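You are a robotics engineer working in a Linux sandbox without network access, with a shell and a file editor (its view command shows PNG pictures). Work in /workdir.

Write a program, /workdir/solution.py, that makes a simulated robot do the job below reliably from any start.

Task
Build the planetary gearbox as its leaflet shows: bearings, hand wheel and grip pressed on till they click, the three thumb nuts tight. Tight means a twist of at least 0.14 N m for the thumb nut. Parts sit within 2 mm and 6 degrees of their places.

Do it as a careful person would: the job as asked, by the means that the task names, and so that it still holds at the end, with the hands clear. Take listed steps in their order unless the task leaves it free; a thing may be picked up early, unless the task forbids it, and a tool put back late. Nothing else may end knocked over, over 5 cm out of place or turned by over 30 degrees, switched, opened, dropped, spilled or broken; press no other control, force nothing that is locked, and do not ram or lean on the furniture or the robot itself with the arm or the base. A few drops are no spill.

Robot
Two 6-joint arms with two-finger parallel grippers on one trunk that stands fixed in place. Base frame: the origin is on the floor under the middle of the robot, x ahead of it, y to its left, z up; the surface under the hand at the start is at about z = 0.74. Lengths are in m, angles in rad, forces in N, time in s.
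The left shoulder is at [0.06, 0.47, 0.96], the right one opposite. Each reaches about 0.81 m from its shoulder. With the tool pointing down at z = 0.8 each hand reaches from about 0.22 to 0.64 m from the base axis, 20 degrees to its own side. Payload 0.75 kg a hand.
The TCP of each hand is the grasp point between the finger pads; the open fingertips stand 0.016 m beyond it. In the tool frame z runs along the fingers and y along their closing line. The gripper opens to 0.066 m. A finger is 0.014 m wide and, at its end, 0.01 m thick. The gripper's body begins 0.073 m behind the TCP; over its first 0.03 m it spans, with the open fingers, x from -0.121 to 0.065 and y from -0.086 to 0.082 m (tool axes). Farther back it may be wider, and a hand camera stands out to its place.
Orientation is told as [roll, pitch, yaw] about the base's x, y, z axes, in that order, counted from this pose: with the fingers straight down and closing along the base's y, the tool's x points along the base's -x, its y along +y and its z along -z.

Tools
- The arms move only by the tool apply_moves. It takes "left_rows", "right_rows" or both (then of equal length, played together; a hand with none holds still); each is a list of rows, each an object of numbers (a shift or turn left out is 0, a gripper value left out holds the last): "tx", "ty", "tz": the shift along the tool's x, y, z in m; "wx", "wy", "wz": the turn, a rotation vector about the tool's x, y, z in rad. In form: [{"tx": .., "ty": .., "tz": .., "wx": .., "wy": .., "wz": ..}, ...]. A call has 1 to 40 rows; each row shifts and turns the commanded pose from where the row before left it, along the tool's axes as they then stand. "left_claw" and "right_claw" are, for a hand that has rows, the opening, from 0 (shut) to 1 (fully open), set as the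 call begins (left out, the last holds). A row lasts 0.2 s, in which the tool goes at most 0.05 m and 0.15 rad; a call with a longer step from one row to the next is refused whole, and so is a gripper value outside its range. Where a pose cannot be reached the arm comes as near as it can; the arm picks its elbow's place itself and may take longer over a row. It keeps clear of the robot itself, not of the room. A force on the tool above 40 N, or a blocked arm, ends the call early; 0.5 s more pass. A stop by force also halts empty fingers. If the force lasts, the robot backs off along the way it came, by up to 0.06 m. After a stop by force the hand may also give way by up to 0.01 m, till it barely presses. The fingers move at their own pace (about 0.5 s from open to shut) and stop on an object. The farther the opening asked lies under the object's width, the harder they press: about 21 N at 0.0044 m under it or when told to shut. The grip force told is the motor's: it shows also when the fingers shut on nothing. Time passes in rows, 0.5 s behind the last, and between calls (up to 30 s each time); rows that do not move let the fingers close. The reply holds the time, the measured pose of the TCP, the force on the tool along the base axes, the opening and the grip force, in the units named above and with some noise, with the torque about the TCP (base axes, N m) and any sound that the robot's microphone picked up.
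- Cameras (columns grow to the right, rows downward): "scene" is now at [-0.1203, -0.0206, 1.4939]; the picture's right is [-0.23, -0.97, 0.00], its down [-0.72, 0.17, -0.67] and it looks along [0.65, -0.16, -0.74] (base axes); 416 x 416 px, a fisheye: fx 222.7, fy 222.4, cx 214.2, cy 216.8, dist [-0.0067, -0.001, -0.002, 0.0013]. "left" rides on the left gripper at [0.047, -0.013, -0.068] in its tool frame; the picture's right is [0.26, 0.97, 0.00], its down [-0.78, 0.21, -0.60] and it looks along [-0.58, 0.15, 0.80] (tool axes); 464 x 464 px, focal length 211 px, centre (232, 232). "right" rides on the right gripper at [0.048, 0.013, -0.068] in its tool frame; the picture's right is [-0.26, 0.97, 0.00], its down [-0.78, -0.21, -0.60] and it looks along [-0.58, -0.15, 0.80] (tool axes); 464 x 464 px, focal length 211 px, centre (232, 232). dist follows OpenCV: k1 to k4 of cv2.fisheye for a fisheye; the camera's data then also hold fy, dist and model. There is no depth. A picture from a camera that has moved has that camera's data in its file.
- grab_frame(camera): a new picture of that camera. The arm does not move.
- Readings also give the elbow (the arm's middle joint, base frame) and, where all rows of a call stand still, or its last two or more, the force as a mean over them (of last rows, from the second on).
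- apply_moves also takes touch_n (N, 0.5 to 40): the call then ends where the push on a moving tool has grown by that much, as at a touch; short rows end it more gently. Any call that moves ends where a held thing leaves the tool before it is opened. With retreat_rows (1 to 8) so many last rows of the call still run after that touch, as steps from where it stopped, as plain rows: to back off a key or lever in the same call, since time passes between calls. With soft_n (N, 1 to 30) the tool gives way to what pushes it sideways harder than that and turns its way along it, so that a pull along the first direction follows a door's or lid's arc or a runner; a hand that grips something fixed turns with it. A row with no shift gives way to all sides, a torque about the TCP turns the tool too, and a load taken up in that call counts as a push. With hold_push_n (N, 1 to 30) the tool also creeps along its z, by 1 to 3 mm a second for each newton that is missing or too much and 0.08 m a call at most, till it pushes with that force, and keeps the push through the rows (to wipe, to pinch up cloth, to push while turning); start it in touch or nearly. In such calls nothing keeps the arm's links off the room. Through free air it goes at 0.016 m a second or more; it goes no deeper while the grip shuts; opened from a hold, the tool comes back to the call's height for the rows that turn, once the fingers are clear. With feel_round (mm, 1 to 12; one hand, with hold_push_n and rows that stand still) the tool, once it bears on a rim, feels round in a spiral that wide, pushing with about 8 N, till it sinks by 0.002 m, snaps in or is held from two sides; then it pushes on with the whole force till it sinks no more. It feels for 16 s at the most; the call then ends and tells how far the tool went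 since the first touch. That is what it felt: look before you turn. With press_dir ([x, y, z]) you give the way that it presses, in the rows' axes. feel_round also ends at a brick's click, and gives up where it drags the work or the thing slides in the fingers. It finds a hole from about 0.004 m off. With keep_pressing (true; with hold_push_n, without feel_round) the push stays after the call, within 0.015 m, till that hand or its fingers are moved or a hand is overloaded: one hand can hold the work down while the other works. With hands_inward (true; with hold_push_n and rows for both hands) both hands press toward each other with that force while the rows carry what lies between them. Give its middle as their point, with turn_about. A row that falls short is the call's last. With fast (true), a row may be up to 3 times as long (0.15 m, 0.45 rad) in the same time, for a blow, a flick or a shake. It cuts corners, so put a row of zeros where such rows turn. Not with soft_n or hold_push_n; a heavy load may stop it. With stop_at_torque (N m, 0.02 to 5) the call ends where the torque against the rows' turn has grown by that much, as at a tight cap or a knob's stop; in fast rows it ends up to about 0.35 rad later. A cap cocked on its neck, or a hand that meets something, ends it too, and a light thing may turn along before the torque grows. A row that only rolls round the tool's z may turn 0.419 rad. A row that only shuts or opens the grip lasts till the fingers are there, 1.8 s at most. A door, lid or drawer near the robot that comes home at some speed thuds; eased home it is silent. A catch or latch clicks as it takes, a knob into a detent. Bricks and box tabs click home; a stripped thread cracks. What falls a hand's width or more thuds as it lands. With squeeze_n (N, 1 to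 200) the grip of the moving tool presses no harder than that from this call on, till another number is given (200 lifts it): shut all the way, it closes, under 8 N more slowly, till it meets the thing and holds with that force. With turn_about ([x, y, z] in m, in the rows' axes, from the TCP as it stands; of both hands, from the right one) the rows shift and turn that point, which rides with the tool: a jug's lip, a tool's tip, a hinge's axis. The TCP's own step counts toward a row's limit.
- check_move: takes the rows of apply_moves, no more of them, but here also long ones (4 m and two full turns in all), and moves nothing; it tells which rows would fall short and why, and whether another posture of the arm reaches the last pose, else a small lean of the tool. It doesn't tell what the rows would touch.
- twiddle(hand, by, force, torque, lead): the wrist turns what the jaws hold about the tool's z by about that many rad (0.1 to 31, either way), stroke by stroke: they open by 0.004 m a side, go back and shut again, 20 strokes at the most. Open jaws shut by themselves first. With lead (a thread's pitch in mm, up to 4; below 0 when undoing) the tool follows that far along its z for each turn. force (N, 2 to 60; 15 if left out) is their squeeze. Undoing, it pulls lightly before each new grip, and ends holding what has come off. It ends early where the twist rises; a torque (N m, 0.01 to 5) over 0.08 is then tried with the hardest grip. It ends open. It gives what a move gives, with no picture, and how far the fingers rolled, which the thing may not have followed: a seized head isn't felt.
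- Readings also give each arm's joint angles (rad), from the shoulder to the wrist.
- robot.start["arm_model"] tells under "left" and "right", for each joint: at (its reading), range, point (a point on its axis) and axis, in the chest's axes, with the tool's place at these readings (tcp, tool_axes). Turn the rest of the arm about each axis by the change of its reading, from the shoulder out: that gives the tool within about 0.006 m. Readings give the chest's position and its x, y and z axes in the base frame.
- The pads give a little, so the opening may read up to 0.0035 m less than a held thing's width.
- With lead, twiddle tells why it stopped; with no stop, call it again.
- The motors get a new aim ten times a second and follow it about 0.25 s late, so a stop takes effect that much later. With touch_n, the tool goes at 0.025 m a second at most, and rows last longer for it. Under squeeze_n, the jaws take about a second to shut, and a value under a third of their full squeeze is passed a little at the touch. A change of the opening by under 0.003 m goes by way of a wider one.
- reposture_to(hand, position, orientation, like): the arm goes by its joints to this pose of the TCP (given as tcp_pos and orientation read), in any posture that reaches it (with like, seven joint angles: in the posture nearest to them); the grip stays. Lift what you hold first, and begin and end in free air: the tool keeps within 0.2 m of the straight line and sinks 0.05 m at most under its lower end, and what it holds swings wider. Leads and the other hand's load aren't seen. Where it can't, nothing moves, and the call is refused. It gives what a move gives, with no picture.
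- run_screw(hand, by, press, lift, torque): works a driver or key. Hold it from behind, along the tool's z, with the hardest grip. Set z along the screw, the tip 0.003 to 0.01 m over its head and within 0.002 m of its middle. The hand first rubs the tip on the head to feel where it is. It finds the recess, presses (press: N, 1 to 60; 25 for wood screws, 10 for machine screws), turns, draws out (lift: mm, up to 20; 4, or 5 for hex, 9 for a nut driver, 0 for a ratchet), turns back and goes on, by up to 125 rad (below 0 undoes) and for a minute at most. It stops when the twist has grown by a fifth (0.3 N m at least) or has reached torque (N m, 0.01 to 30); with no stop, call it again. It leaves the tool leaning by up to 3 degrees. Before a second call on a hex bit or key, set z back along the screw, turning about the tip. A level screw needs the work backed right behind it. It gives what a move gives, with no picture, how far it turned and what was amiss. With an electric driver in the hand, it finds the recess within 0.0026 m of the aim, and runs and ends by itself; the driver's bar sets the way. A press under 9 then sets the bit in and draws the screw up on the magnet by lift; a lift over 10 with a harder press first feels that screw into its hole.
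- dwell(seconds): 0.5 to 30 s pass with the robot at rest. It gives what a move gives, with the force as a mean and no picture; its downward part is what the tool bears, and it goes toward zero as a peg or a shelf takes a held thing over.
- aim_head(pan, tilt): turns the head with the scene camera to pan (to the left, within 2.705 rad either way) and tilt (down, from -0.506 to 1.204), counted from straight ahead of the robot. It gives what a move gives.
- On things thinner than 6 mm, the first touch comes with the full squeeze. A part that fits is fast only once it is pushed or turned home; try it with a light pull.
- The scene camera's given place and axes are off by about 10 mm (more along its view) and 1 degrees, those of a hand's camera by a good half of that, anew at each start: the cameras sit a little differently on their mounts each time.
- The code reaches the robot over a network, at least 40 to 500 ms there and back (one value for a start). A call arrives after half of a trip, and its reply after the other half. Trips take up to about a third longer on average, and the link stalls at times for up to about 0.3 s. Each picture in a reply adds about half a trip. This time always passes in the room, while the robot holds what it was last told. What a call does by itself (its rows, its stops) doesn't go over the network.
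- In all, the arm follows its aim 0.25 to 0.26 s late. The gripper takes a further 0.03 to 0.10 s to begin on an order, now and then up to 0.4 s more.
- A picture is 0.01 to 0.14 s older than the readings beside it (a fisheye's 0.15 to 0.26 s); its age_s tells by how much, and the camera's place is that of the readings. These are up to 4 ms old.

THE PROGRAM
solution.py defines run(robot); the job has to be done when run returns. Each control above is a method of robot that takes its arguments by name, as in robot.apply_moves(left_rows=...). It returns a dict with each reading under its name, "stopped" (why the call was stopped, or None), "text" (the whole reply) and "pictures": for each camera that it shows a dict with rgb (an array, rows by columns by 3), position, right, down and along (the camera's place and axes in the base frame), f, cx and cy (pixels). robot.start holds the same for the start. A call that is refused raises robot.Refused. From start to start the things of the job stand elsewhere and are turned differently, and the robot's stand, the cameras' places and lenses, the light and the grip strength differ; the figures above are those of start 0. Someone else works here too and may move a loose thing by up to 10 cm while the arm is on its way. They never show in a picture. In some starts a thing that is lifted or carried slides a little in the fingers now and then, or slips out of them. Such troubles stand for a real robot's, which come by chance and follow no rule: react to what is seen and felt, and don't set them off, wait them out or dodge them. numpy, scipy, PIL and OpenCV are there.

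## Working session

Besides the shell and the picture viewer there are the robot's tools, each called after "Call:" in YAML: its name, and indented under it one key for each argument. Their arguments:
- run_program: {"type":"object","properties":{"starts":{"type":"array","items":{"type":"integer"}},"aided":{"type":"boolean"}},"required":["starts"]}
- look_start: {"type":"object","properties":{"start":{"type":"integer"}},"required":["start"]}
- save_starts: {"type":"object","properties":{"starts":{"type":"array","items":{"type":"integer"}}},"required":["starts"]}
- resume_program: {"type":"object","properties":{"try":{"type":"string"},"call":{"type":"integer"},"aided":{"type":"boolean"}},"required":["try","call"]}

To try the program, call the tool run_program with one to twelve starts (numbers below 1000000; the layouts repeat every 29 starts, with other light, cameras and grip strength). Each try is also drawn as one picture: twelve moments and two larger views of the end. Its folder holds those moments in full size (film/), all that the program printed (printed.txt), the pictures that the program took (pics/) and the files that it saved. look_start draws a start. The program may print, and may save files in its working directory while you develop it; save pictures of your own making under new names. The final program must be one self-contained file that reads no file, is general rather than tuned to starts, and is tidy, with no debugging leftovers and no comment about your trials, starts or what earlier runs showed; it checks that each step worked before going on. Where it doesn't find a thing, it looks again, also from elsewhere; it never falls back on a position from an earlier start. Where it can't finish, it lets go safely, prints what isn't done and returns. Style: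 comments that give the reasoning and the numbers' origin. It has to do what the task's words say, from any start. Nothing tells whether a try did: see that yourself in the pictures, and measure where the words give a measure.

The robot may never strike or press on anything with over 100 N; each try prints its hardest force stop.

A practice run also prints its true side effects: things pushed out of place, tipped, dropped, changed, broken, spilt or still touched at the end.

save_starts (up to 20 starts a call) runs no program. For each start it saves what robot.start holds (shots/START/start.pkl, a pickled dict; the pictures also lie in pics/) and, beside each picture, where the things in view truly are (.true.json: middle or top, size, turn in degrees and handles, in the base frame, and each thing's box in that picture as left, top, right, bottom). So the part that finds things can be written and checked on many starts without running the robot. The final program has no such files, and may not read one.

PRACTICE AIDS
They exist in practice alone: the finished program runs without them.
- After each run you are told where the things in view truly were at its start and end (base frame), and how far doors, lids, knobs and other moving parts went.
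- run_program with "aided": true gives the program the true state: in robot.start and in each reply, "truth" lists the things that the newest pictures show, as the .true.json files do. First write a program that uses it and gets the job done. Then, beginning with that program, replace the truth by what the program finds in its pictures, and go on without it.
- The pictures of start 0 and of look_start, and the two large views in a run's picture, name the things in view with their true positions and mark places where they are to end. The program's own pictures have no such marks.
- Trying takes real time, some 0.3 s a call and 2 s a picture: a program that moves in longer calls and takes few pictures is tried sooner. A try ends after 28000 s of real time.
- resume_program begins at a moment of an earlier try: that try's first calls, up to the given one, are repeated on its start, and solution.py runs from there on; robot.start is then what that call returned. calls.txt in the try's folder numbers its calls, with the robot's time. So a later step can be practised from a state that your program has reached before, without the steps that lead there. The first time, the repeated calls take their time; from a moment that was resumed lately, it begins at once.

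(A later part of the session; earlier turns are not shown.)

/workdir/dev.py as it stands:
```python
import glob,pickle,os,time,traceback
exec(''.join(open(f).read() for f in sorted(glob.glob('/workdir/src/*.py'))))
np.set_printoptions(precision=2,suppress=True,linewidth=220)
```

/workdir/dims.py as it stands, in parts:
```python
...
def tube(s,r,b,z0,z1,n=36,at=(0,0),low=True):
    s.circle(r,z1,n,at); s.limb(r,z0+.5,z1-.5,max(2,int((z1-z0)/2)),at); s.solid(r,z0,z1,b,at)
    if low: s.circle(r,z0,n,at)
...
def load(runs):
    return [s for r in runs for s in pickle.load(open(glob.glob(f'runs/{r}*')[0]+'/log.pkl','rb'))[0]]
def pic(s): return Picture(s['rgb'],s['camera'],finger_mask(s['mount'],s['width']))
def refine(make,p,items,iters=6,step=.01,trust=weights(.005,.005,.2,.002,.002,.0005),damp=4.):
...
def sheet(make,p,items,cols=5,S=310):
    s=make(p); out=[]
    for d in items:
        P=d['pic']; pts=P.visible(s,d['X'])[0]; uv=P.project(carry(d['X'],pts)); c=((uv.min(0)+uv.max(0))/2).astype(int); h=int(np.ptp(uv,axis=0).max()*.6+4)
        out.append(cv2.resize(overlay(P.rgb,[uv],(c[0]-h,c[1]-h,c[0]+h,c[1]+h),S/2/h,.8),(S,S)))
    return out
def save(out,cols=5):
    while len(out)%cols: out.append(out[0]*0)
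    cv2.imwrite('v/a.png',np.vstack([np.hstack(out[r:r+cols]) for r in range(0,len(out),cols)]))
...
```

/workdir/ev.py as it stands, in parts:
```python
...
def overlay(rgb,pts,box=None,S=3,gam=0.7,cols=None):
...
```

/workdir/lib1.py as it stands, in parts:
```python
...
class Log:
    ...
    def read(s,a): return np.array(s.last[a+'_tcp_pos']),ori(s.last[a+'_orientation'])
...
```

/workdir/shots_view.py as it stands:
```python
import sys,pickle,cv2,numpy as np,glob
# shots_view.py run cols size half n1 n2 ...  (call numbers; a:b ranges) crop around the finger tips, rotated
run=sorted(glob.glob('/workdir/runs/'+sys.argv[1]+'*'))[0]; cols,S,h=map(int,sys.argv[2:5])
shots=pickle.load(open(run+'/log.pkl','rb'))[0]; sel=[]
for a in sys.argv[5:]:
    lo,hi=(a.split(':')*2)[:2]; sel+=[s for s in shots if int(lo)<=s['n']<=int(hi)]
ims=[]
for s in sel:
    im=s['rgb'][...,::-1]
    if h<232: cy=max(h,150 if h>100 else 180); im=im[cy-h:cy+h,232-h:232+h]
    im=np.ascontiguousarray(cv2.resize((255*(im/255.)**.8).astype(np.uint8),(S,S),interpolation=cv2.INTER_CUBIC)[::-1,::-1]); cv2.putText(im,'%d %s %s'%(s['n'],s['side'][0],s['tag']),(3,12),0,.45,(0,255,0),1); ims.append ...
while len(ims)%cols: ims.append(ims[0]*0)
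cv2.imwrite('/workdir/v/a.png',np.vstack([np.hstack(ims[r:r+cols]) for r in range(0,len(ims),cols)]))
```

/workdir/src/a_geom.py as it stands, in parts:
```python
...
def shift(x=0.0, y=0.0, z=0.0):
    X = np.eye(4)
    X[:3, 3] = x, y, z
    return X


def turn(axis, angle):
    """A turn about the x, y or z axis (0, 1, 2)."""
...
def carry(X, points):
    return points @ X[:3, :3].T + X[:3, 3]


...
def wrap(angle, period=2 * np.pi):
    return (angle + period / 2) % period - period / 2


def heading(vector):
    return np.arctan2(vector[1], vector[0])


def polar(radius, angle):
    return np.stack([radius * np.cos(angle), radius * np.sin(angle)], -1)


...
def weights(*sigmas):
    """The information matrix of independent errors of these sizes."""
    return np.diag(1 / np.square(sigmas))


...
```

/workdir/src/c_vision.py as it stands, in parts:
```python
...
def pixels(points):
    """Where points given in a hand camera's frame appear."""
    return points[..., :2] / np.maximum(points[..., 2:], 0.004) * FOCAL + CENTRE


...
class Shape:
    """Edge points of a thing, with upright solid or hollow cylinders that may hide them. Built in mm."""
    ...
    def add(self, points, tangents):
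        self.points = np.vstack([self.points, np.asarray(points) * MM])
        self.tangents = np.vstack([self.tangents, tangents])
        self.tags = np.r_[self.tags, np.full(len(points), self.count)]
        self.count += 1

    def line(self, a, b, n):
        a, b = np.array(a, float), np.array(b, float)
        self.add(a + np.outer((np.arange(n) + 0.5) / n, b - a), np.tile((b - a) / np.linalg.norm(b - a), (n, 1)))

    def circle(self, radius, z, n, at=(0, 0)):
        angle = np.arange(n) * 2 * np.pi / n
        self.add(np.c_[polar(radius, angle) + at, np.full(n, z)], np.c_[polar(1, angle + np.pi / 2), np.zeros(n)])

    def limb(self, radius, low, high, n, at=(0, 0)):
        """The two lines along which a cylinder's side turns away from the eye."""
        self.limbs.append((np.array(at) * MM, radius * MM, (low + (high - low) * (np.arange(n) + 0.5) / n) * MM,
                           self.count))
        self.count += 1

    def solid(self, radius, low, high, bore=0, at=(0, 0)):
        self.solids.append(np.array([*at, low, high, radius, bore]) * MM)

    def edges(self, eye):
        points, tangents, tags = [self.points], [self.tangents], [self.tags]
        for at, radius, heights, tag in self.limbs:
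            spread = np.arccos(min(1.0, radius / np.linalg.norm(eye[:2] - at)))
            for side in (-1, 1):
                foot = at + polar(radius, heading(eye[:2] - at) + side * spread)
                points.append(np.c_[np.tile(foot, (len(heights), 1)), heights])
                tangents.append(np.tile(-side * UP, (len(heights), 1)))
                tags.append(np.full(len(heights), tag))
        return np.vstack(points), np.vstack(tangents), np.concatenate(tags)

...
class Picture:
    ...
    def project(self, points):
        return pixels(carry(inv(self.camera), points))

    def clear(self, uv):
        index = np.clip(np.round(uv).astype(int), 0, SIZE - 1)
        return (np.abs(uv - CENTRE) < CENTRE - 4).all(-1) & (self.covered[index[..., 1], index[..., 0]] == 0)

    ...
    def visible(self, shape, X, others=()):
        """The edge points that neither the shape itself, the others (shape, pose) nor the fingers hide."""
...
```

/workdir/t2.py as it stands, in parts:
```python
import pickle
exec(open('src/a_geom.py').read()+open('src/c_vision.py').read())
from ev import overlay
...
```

```bash
cd /workdir && grep -v "^   rise\|^   miss" runs/017_start0/out.txt | cut -c1-150 | tail -58
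```

```text
253 bearing hover ([0.406, -0.146, 0.758], -89.0, 0) tool [ 406.  -145.8  795.1] w 0.0339
256 bearing shut ([0.406, -0.146, 0.759], -90.0, 2) tool [ 406.3 -145.8  772.6] w 0.0202
258 bearing lifted ([0.406, -0.146, 0.808], -91.0, 1) tool [ 406.2 -145.8  821.3] w 0.0202
266 bearing above ([0.37, 0.091, 0.827], -44.0, 1) tool [369.4  91.7 840.9] w 0.0202
   target [369.29  90.87 767.  ] miss [-3.29  3.59 -0.45 -0.07 -0.42 -3.26]
   push 3 {} moved [ 0.16 -0.01 -2.71] F [-3.6, -6.7, 10.2] t 482.8
270 on post ([0.37, 0.092, 0.811], -45.0, 3) tool [370.1  91.9 825. ] w 0.0202
276 down ([0.375, 0.104, 0.81], -35.0, 49) tool [375.1 109.8 805.3] w 0.0206
278 open ([0.379, 0.104, 0.777], -37.0, 0) tool [378.3 108.9 805.2] w 0.028
   before press [ -9.86   1.74  11.16  -1.25  -1.32 -12.48]
   push 10 {} moved [ 0.93  1.82 -0.39] F [-4.7, -8.1, 14.0] t 500.7
283 pressed ([0.38, 0.107, 0.778], -36.0, 7) tool [371.5  94.4 796.7] w 0.0118
285 bearing open ([0.382, 0.111, 0.778], -40.0, 5) tool [371.6  94.9 795.4] w 0.0198
287 bearing left ([0.388, 0.131, 0.763], 11.0, 180) tool [372.5  94.1 849.6] w 0.0198
saved 287 t 505.5
plan bearing left pitch 0.4 0.0059999999999999975 0.005400000000000002
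295 bearing hover ([0.406, -0.09, 0.758], -89.0, 0) tool [403.8 -89.  793.9] w 0.0334
298 bearing shut ([0.405, -0.09, 0.759], -90.0, 0) tool [404.1 -87.5 771.2] w 0.0209
300 bearing lifted ([0.405, -0.089, 0.809], -90.0, 0) tool [404.2 -87.  821.6] w 0.0209
306 bearing above ([0.338, 0.147, 0.822], -99.0, 1) tool [336.5 149.5 836.3] w 0.0209
   target [337.32 147.41 767.  ] miss [ 3.85 -1.38  5.17 -0.22  0.35 -0.16]
   push 3 {} moved [ 0.64 -0.09 -7.28] F [2.3, -1.7, 8.0] t 550.2
310 on post ([0.338, 0.148, 0.804], -99.0, 1) tool [336.7 150.1 818.8] w 0.0209
313 down ([0.338, 0.148, 0.779], -98.0, 1) tool [336.7 151.  794.6] w 0.0209
315 open ([0.338, 0.148, 0.773], -98.0, 0) tool [336.9 151.4 793.7] w 0.0281
   before press [  4.33   1.59  -1.01  -1.     0.36 -14.24]
  [319] apply_moves None ['heard: snap']
   push 10 {} moved [ 1.79 -1.72 -5.02] F [0.2, 1.8, 9.9] t 563.4
320 pressed ([0.338, 0.148, 0.772], -98.0, 0) tool [339.  147.8 792.4] w 0.0108
322 bearing open ([0.338, 0.148, 0.772], -98.0, 0) tool [339.1 147.8 792.9] w 0.0201
324 bearing left ([0.338, 0.148, 0.772], -97.0, 0) tool [337.6 147.7 849.1] w 0.0201
saved 324 t 568.3
330 ring hover ([0.488, 0.398, 0.755], 21.0, 0) tool [501.3 458.2 787.9] w 0.0298
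333 ring shut ([0.492, 0.395, 0.755], 25.0, 0) tool [501.2 456.5 765.5] w 0.013
335 ring lifted ([0.492, 0.395, 0.805], 25.0, 1) tool [501.4 455.5 814.3] w 0.013
341 ring above ([0.337, 0.112, 0.794], -25.0, 0) tool [389.6 141.  804. ] w 0.013
   target [336.98 109.91 760.  ] miss [-2.54 -4.02 -2.52 -0.04  0.01 -1.23]
343 ring again ([0.338, 0.11, 0.794], -25.0, 0) tool [390.7 139.2 802.9] w 0.013
   push 3 {} moved [ 0.81 -0.41 -6.92] F [1.0, -1.1, 8.1] t 608.7
346 pushed ([0.339, 0.11, 0.779], -25.0, 2) tool [391.5 139.1 786.7] w 0.0131
348 ring open ([0.34, 0.109, 0.778], -26.0, 3) tool [390.5 140.1 783.5] w 0.0249
350 ring left ([0.34, 0.109, 0.778], -26.0, 3) tool [390.5 139.5 845.9] w 0.0249
saved 350 t 613.1
Traceback (most recent call last):
  File "/workdir/exp.py", line 60, in run
    try: f(robot,box)
         ~^^^^^^^^^^^
  File "solution.py", line 48, in run
    for t in sorted(of(e,'spacer'),key=lambda t:t['centre'][1])[:3]: spacer(e,t,free,.809)
                                                                     ~~~~~~^^^^^^^^^^^^^^^
  File "solution.py", line 27, in spacer
    a,X,P=put(e,t,'spacer',free,top,.004,0); e.push(a,3,4); leave(e,a,t,P,.022,'spacer'); e.save()
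          ~~~^^^^^^^^^^^^^^^^^^^^^^^^^^^^^^
  File "solution.py", line 18, in put
    a,X,Y,P,w=plan(e,t,kind,[raised(f,lift) for f in free]); P=raised(P,-lift); use(e,a)
    ^^^^^^^^^
TypeError: cannot unpack non-iterable NoneType object
```

```bash
cd /workdir
python3 - <<'E'
import pickle,cv2,numpy as np
S=pickle.load(open('runs/017_start29/log.pkl','rb'))[0]
ims=[np.ascontiguousarray(s['rgb'][::-1,::-1,::-1]) for s in S if s['tag']=='survey']
cv2.imwrite('v/a.png',np.vstack([np.hstack(ims[:4]),np.hstack(ims[4:])]))
E
```

```text
(no output)
```

View /workdir/v/a.png

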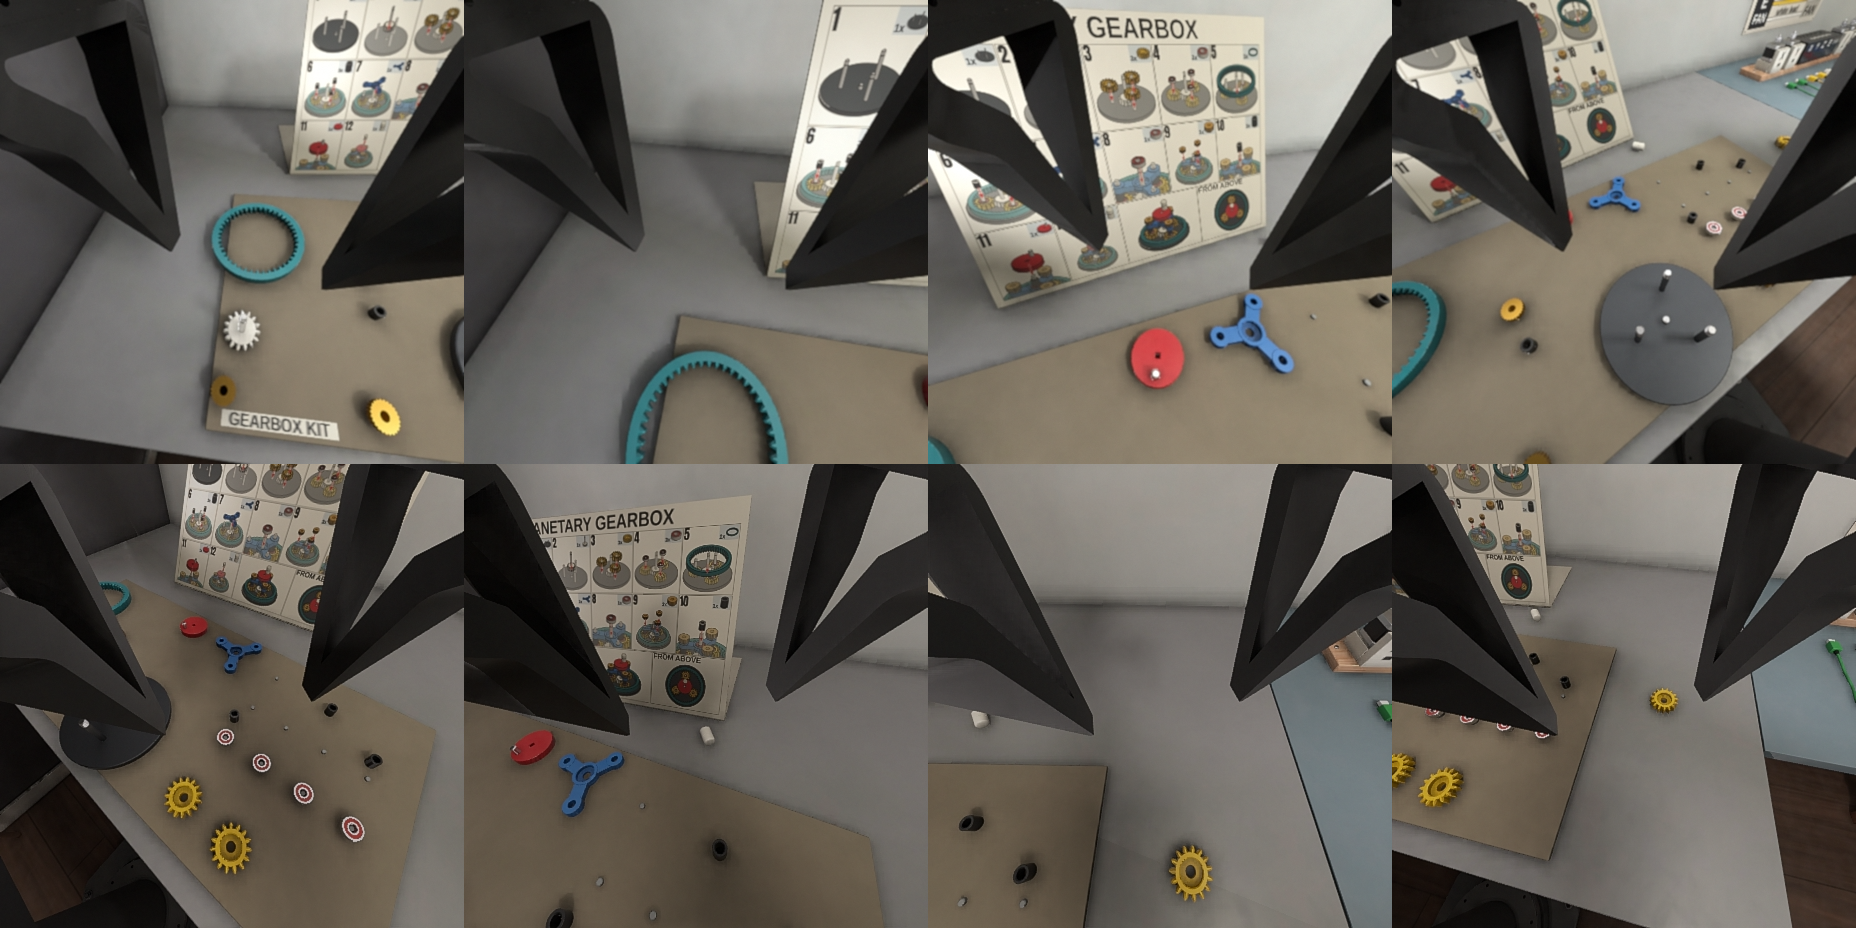

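```bash
cd /workdir && python3 - <<'E'
s=open('src/c_vision.py').read()
s=s.replace('''    def edges(self, eye):''','''    def tube(self, radius, bore, height, n, at=(0, 0)):
        for z in (0, height):
            self.circle(radius, z, n, at)
        self.circle(bore, height, max(12, int(n * bore / radius)), at)
        self.limb(radius, 0.5, height - 0.5, height // 2, at)
        self.solid(radius, 0, height, bore, at)

    def outline(self, corners, n):
        for a, b in zip(corners, corners[1:]):
            self.line(a, b, n)

    def join(self, other, X):
        """Take in another shape that stands upright at X."""
        self.add(carry(X, other.points) / MM, other.tangents @ X[:3, :3].T)
        for at, radius, heights, _ in other.limbs:
            self.limbs.append((carry(X, np.r_[at, 0])[:2], radius, heights + X[2, 3], self.count - 1))
        for x, y, low, high, radius, bore in other.solids:
            x, y, z = carry(X, np.array([x, y, 0]))
            self.solids.append(np.array([x, y, low + z, high + z, radius, bore]))

    def distance(self, points):
        """How far points are from the solids; below zero inside."""
        x, y, low, high, radius, bore = np.array(self.solids).T
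        out, z = np.hypot(points[..., :1] - x, points[..., 1:2] - y), points[..., 2:]
        return np.maximum(np.maximum(out - radius, np.where(bore > 0, bore - out, -1)),
                          np.maximum(z - high, low - z)).min(-1)

    def edges(self, eye):''')
open('src/c_vision.py','w').write(s)
E
cat > src/d_shapes.py <<'E'


# ---------------------------------------------------------------- the parts
# Sizes in mm, measured in close pictures. A part's origin is the middle of its foot, z its axis.

TABLE, MAT = 0.740, 0.748
POSTS = polar(37.5, np.arange(3) * 2 * np.pi / 3)
SQUARE = np.array([[1, 1], [-1, 1], [-1, -1], [1, -1], [1, 1]])


def base_shape():
    shape = Shape()
    shape.circle(75, 12, 120)
    shape.circle(75, 2, 60)
    shape.solid(75, 0, 12)
    for post in POSTS:
        shape.limb(3.45, 15, 58, 10, post)
        shape.circle(3.2, 61, 14, post)
        shape.solid(3.4, 12, 61, at=post)
    shape.circle(3.5, 19.6, 12)
    return shape


def add_teeth(shape, count, flank):
    """Teeth with these (radius, half width) corners; their flanks end under a roof, from z = 1.8 to 12.35."""
    for k in range(count):
        spin = turn(2, k * 2 * np.pi / count)
        for side in (-1, 1):
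            for z in (1.8, 12.35):
                shape.outline(carry(spin, np.array([(r, side * half, z) for r, half in flank])), 1)
        (root, wide), (middle, half) = flank[:2]
        shape.solid(0.75 * wide, 1.8, 12.35, at=spin[:2, 0] * (0.6 * root + 0.4 * middle))
        shape.solid(0.67 * half, 1.8, 12.35, at=spin[:2, 0] * middle)


def gear_shape(toothed):
    """What sun and planets have in common; without teeth it stands for the gear at any angle."""
    shape = Shape()
    shape.circle(15.5, 14, 30)
    if toothed:
        add_teeth(shape, 15, [(16, 2.04), (18.75, 1.93), (21, 0.3)])
    else:
        shape.solid(21, 0, 13, 15)
    return shape


def sun_shape(toothed):
    shape = gear_shape(toothed)
    shape.solid(15.5, 0, 14)
    shape.limb(3.75, 16, 59, 14)
    shape.solid(3.75, 14, 61.5)
    shape.solid(2.8, 61.5, 68)
    return shape


def square_end():
    shape = Shape()
    shape.outline(np.c_[2.6 * SQUARE, np.full(5, 68)], 4)
    for corner in 2.8 * SQUARE[:4]:
        shape.line([*corner, 63], [*corner, 67], 3)
    shape.solid(2.8, 61.5, 68)
    return shape


def planet_shape(toothed):
    shape = gear_shape(toothed)
    shape.circle(11.74, 14, 40)
    shape.circle(5.07, 8, 20)
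    shape.solid(15.4, 0, 14, 11.74)
    shape.solid(15.4, 0, 8, 5.07)
    return shape


def ring_shape(toothed):
    shape = Shape()
    shape.circle(68.2, 14, 120)
    shape.circle(68.2, 0, 90)
    shape.solid(68.2, 0, 14, 59 if toothed else 54)
    if toothed:
        add_teeth(shape, 45, [(59, 2.7), (56.25, 1.8), (54, 0.8)])
    return shape


def tube_shape(radius, bore, height, seal=()):
    shape = Shape()
    shape.tube(radius, bore, height, int(12 + 2 * radius))
    for edge in seal:
        shape.circle(edge, height, int(12 + 2 * edge))
    return shape


def carrier_shape():
    shape = Shape()
    shape.tube(15.5, 11.3, 10, 36)
    shape.circle(5, 4, 14)
    shape.solid(15.5, 0, 4, 5)
    for post in POSTS:
        shape.tube(10.5, 4.4, 10, 28, post)
        along = post / 37.5
        for across in (7.5 * along[::-1] * [-1, 1], 7.5 * along[::-1] * [1, -1]):
            for z in (0, 10):
                shape.line([*along * 15 + across, z], [*along * 29 + across, z], 6)
        for out in (19, 22, 25, 28):
            shape.solid(7.2, 0, 10, at=along * out)
    return shape


def wheel_shape():
    shape = Shape()
    shape.tube(27, 0, 10, 60)
    shape.outline(np.c_[3.3 * SQUARE, np.full(5, 10)], 3)
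    shape.tube(3.8, 0, 22, 14, (17, 0))
    return shape


def grip_shape():
    shape = Shape()
    shape.circle(8, 0, 24)
    shape.circle(4.2, 0, 12)
    shape.limb(8, 1, 21, 10)
    shape.circle(8, 22, 24)
    shape.solid(8, 0, 22)
    return shape
E
python3 - <<'E'
s=open('/workdir/src/c_vision.py').read()
s=s.replace("        self.circle(bore, height, max(12, int(n * bore / radius)), at)\n","        if bore:\n            self.circle(bore, height, max(12, int(n * bore / radius)), at)\n")
open('/workdir/src/c_vision.py','w').write(s)
E
cat ev.py | head -20; python3 shots_view.py 017_start29 4 464 232 325:344
```

```text
import numpy as np,cv2
def grads(rgb):
    im=cv2.GaussianBlur(rgb.astype(np.float32),(0,0),0.6)
    return im,cv2.Scharr(im,-1,1,0)/32,cv2.Scharr(im,-1,0,1)/32
def samp(im,uv):
    uv=uv.astype(np.float32); return cv2.remap(im,uv[...,0],uv[...,1],cv2.INTER_LINEAR,borderMode=cv2.BORDER_CONSTANT)
def find(G,uv,n,L,sig,w=None,floor=2.5,cap=12):
    s=np.arange(-L-1,L+1.1,0.5)
    P=uv[:,None]+s[None,:,None]*n[:,None]
    d=samp(G[1],P)*n[:,None,:1]+samp(G[2],P)*n[:,None,1:]
    m=np.sqrt((d*d).mean(2)) if w is None else np.maximum(d@w,0)
    pk=(m[:,1:-1]>=m[:,:-2])&(m[:,1:-1]>m[:,2:])&(m[:,1:-1]>floor)
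    sc=pk*m[:,1:-1]/(m[:,1:-1]+cap)*np.exp(-0.5*(s[1:-1]/sig)**2)
    k=sc.argmax(1)+1; i=np.arange(len(k))
    k=np.clip(k,2,len(s)-3)
    a,b,c=m[i,k-2],m[i,k],m[i,k+2]
    off=s[k]+np.clip(0.5*(a-c)/np.minimum(a-2*b+c,-1e-6),-.6,.6)
    return off,np.where(sc.max(1)>0,b/(b+cap),0)
def overlay(rgb,pts,box=None,S=3,gam=0.7,cols=None):
    x0,y0,x1,y1=box or (0,0,464,464)
```

View /workdir/v/a.png

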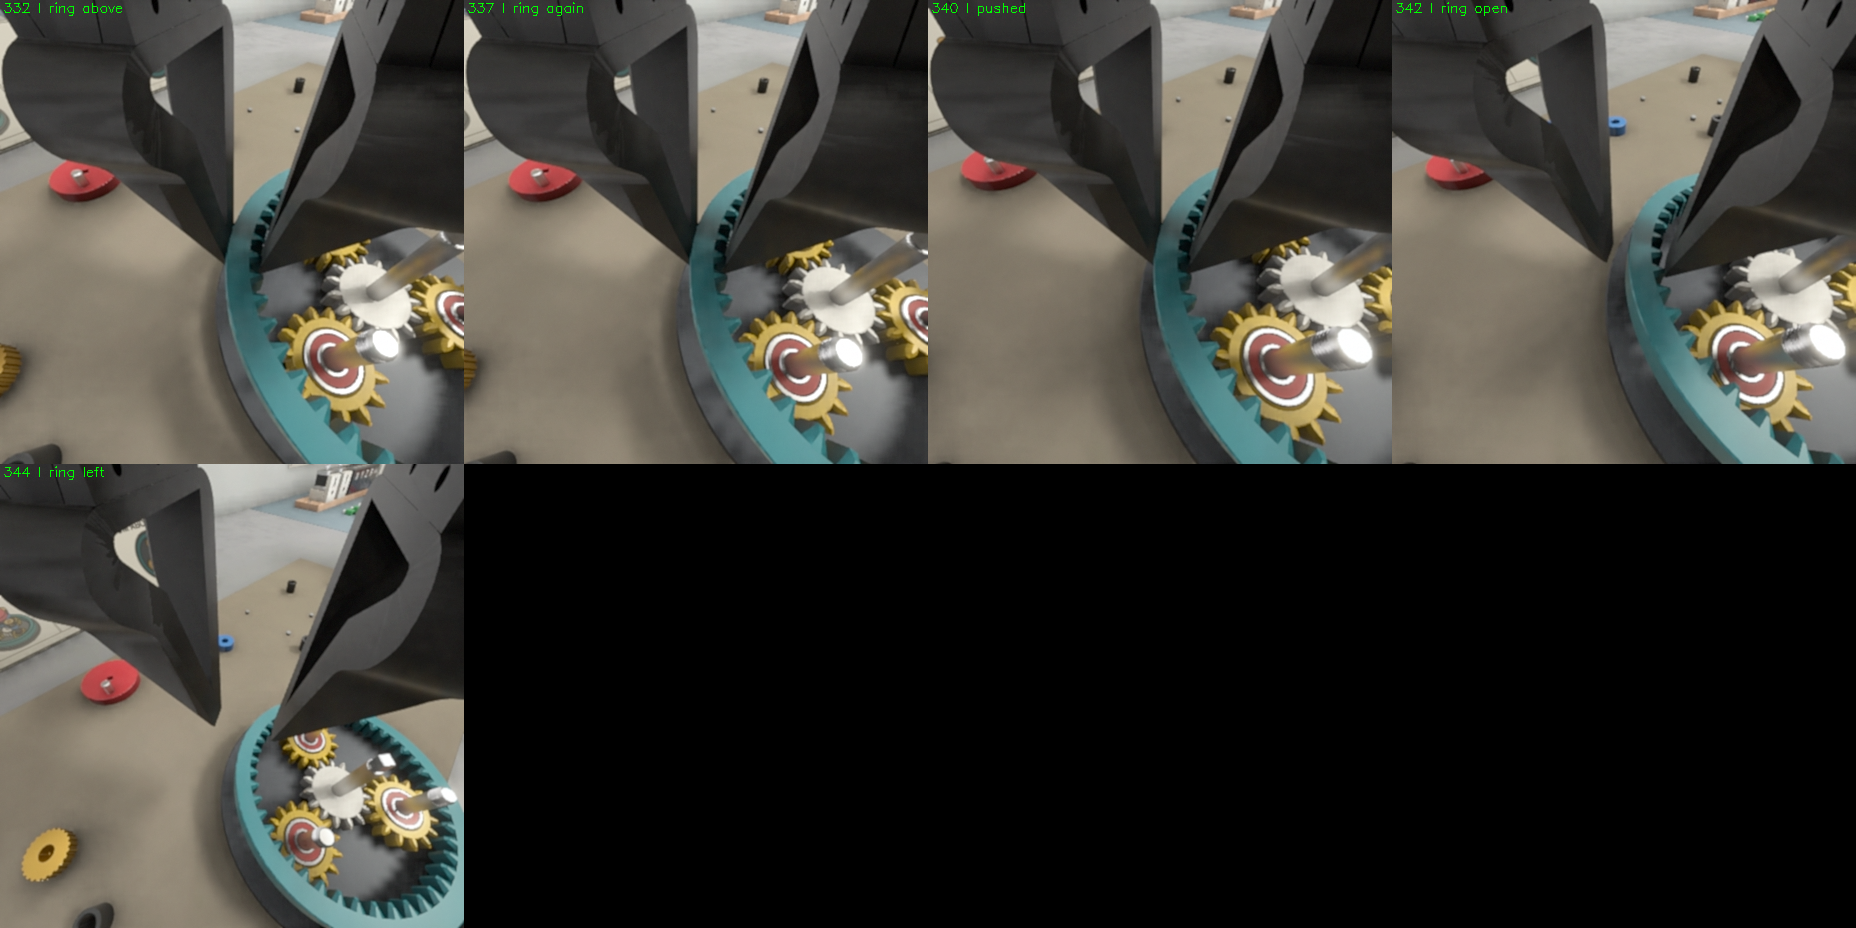

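```bash
cd /workdir && cat > d2.py <<'E'
from dims import *
def ring2(p):
    r,root,tip,wr,wm,wt,z1,z0=p; s=Shape(); s.circle(r,14,120); s.circle(r,0,90); s.solid(r,0,14,59)
    for k in range(45):
        R=turn(2,k*2*np.pi/45)
        for sg in(-1,1):
            for z in(z0,z1): s.outline(carry(R,np.array([[root,sg*wr,z],[56.25,sg*wm,z],[tip,sg*wt,z]])),1)
        s.solid(1.8,1.8,12.3,at=R[:2,0]*58); s.solid(1.1,1.8,12.3,at=R[:2,0]*56.25)
    return s
shots=load(['017_start29','017_start0','017_start58','014']); out=[]
for name,make,p,per,dmax in(('ring',ring2,[68.2,59,54,2.7,1.8,.8,12.35,1.8],8,.22),('hand wheel',wheel,[27,10,3.3,17,3.8,22,3.5],360,.3),('thumb',nut,[12.3,4.3,14],0,.2)):
    items=[]
    for s in shots:
        for t in s['truth']:
            if t['name'].startswith(name) and t['foot_top_z'][0]<.757 and t['tilt']<2:
                X=shift(*t['centre'][:2],t['foot_top_z'][0])@turn(2,np.radians(t['yaw'])); c=carry(inv(s['camera']),X[:3,3])
                if c[2]>.03 and np.linalg.norm(c)<dmax and len(items)<16:
                    P=pic(s)
                    if not P.clear(pixels(c)): continue
                    sh=make(p); C=[X@turn(2,np.radians(per)*k/4) for k in range(4 if per else 1)]
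                    F=[P.fit(sh,Y,weights(.005,.005,.02,.002,.002,.001),(4,3,2)) for Y in C]; k=np.argmax([f.share for f in F]); f=F[k]
                    if f.seen>20: items.append(dict(pic=P,X=f.pose,X0=C[k],k=k,sh=[round(g.share,2) for g in F]))
    print(name,len(items),[int(d['k']) for d in items],np.array([d['sh'] for d in items[:4]]).tolist())
    p=refine(make,p,items); out+=sheet(make,p,sorted(items,key=lambda d:np.linalg.norm((inv(d['pic'].camera)@d['X'])[:3,3]))[:4 if name=='ring' else 2],S=440)
save(out,4)
E
time python3 d2.py
```

```text
ring 10 [3, 1, 1, 3, 1, 1, 1, 0, 1, 1] [[0.53, 0.55, 0.58, 0.67], [0.49, 0.77, 0.48, 0.55], [0.35, 0.46, 0.35, 0.33], [0.59, 0.59, 0.81, 0.86]]
[69.63 58.57 55.19  3.16  0.22 -1.24 12.07  1.55] share 0.85 +- [0.16 0.4  0.44 0.42 0.4  0.44 0.5  0.19]
hand wheel 16 [0, 0, 1, 0, 3, 0, 0, 0, 0, 1, 0, 0, 1, 1, 3, 1] [[0.82, 0.66, 0.66, 0.66], [0.8, 0.79, 0.79, 0.56], [0.75, 0.85, 0.85, 0.58], [0.81, 0.74, 0.72, 0.77]]
[27.15  9.33  2.65 18.03  3.23 20.84  3.3 ] share 0.91 +- [0.04 0.06 0.06 0.5  0.5  0.5  0.5 ]
thumb 10 [0, 0, 0, 0, 0, 0, 0, 0, 0, 0] [[0.6], [0.42], [0.89], [0.44]]Traceback (most recent call last):
  File "/workdir/d2.py", line 24, in <module>
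    p=refine(make,p,items); out+=sheet(make,p,sorted(items,key=lambda d:np.linalg.norm((inv(d['pic'].camera)@d['X'])[:3,3]))[:4 if name=='ring' else 2],S=440)
  File "/workdir/dims.py", line 55, in refine
    K=np.array([((P.project(carry(X,q.edges(eye)[0][v]))-uv)*n).sum(1)/step for q in S]).T
                                    ~~~~~~~~~~~~~~~^^^
IndexError: boolean index did not match indexed array along axis 0; size of axis is 110 but size of corresponding boolean axis is 108

real	0m8.128s
user	0m5.320s
sys	0m2.915s
```

View /workdir/v/a.png

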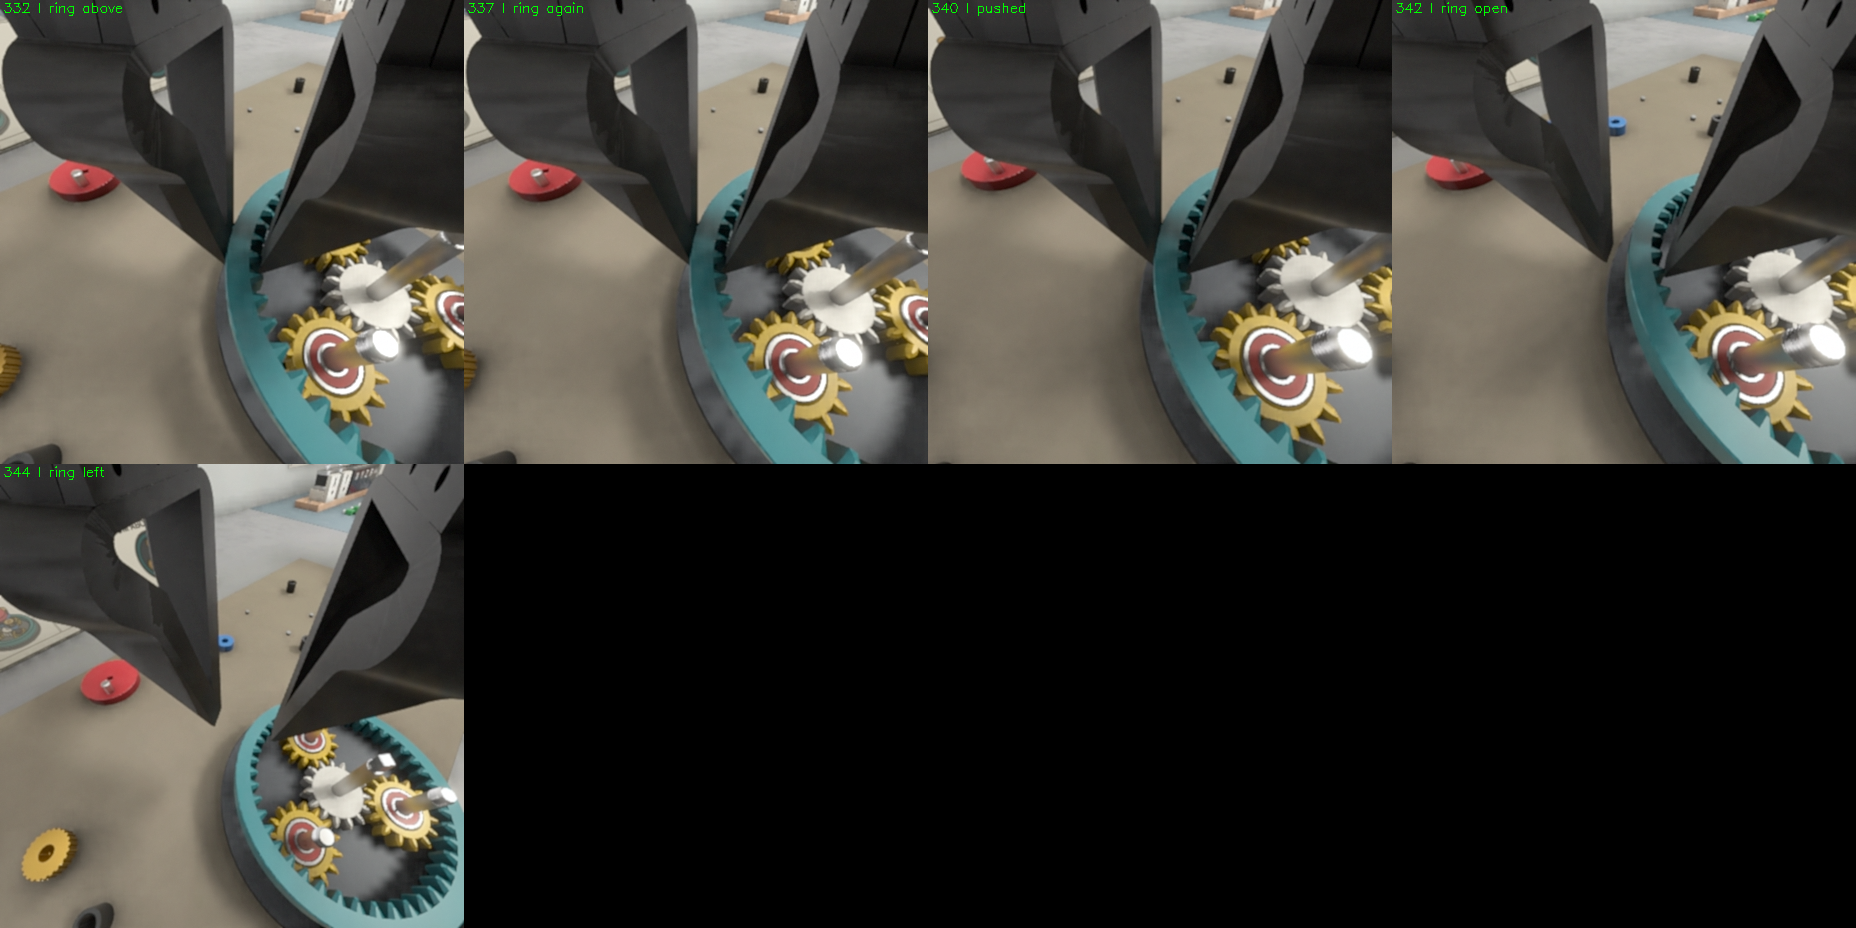

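```bash
cd /workdir && cat > d3.py <<'E'
from dims import *
shots=load(['017_start29','017_start58']); out=[]
sh=ring_shape(True); plain=ring_shape(False)
for s in shots:
    if s['tag'] in('ring hover','ring lifted'):
        t=[t for t in s['truth'] if t['name']=='ring gear'][0]; P=pic(s)
        X=shift(*t['centre'][:2],t['foot_top_z'][0])@turn(2,np.radians(t['yaw']))
        X=P.fit(plain,X,weights(.005,.005,.001,.002,.002,.001),(6,4,3,2)).pose
        F=[P.fit(sh,X@turn(2,np.radians(k)),weights(.005,.005,.005,.001,.001,.001),(2,2)) for k in range(8)]; print(s['tag'],[round(f.share,2) for f in F],[round(np.degrees(wrap(heading(f.pose[:,0])-np.radians(t['yaw']))),1) for f in F])
        f=max(F,key=lambda f:f.share); uv=P.project(carry(f.pose,P.visible(sh,f.pose)[0])); out.append(overlay(P.rgb,[uv],(0,0,300,300),3,.7))
cv2.imwrite('v/a.png',np.hstack(out[:2]))
E
python3 d3.py
```

```text
ring hover [np.float64(0.76), np.float64(0.77), np.float64(0.46), np.float64(0.54), np.float64(0.54), np.float64(0.66), np.float64(0.6), np.float64(0.43)] [np.float64(0.5), np.float64(0.7), np.float64(1.9), np.float64(3.1), np.float64(3.8), np.float64(5.3), np.float64(5.9), np.float64(6.8)]
ring lifted [np.float64(0.42), np.float64(0.47), np.float64(0.49), np.float64(0.44), np.float64(0.48), np.float64(0.45), np.float64(0.47), np.float64(0.42)] [np.float64(-0.2), np.float64(1.2), np.float64(1.7), np.float64(2.8), np.float64(4.1), np.float64(4.8), np.float64(6.0), np.float64(6.9)]
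ring hover [np.float64(0.74), np.float64(0.73), np.float64(0.55), np.float64(0.5), np.float64(0.47), np.float64(0.46), np.float64(0.5), np.float64(0.44)] [np.float64(0.6), np.float64(0.7), np.float64(1.6), np.float64(3.0), np.float64(3.9), np.float64(5.2), np.float64(6.0), np.float64(6.7)]
ring lifted [np.float64(0.47), np.float64(0.6), np.float64(0.56), np.float64(0.47), np.float64(0.45), np.float64(0.46), np.float64(0.48), np.float64(0.41)] [np.float64(-0.1), np.float64(1.1), np.float64(1.5), np.float64(3.2), np.float64(3.9), np.float64(5.0), np.float64(5.7), np.float64(6.9)]
```

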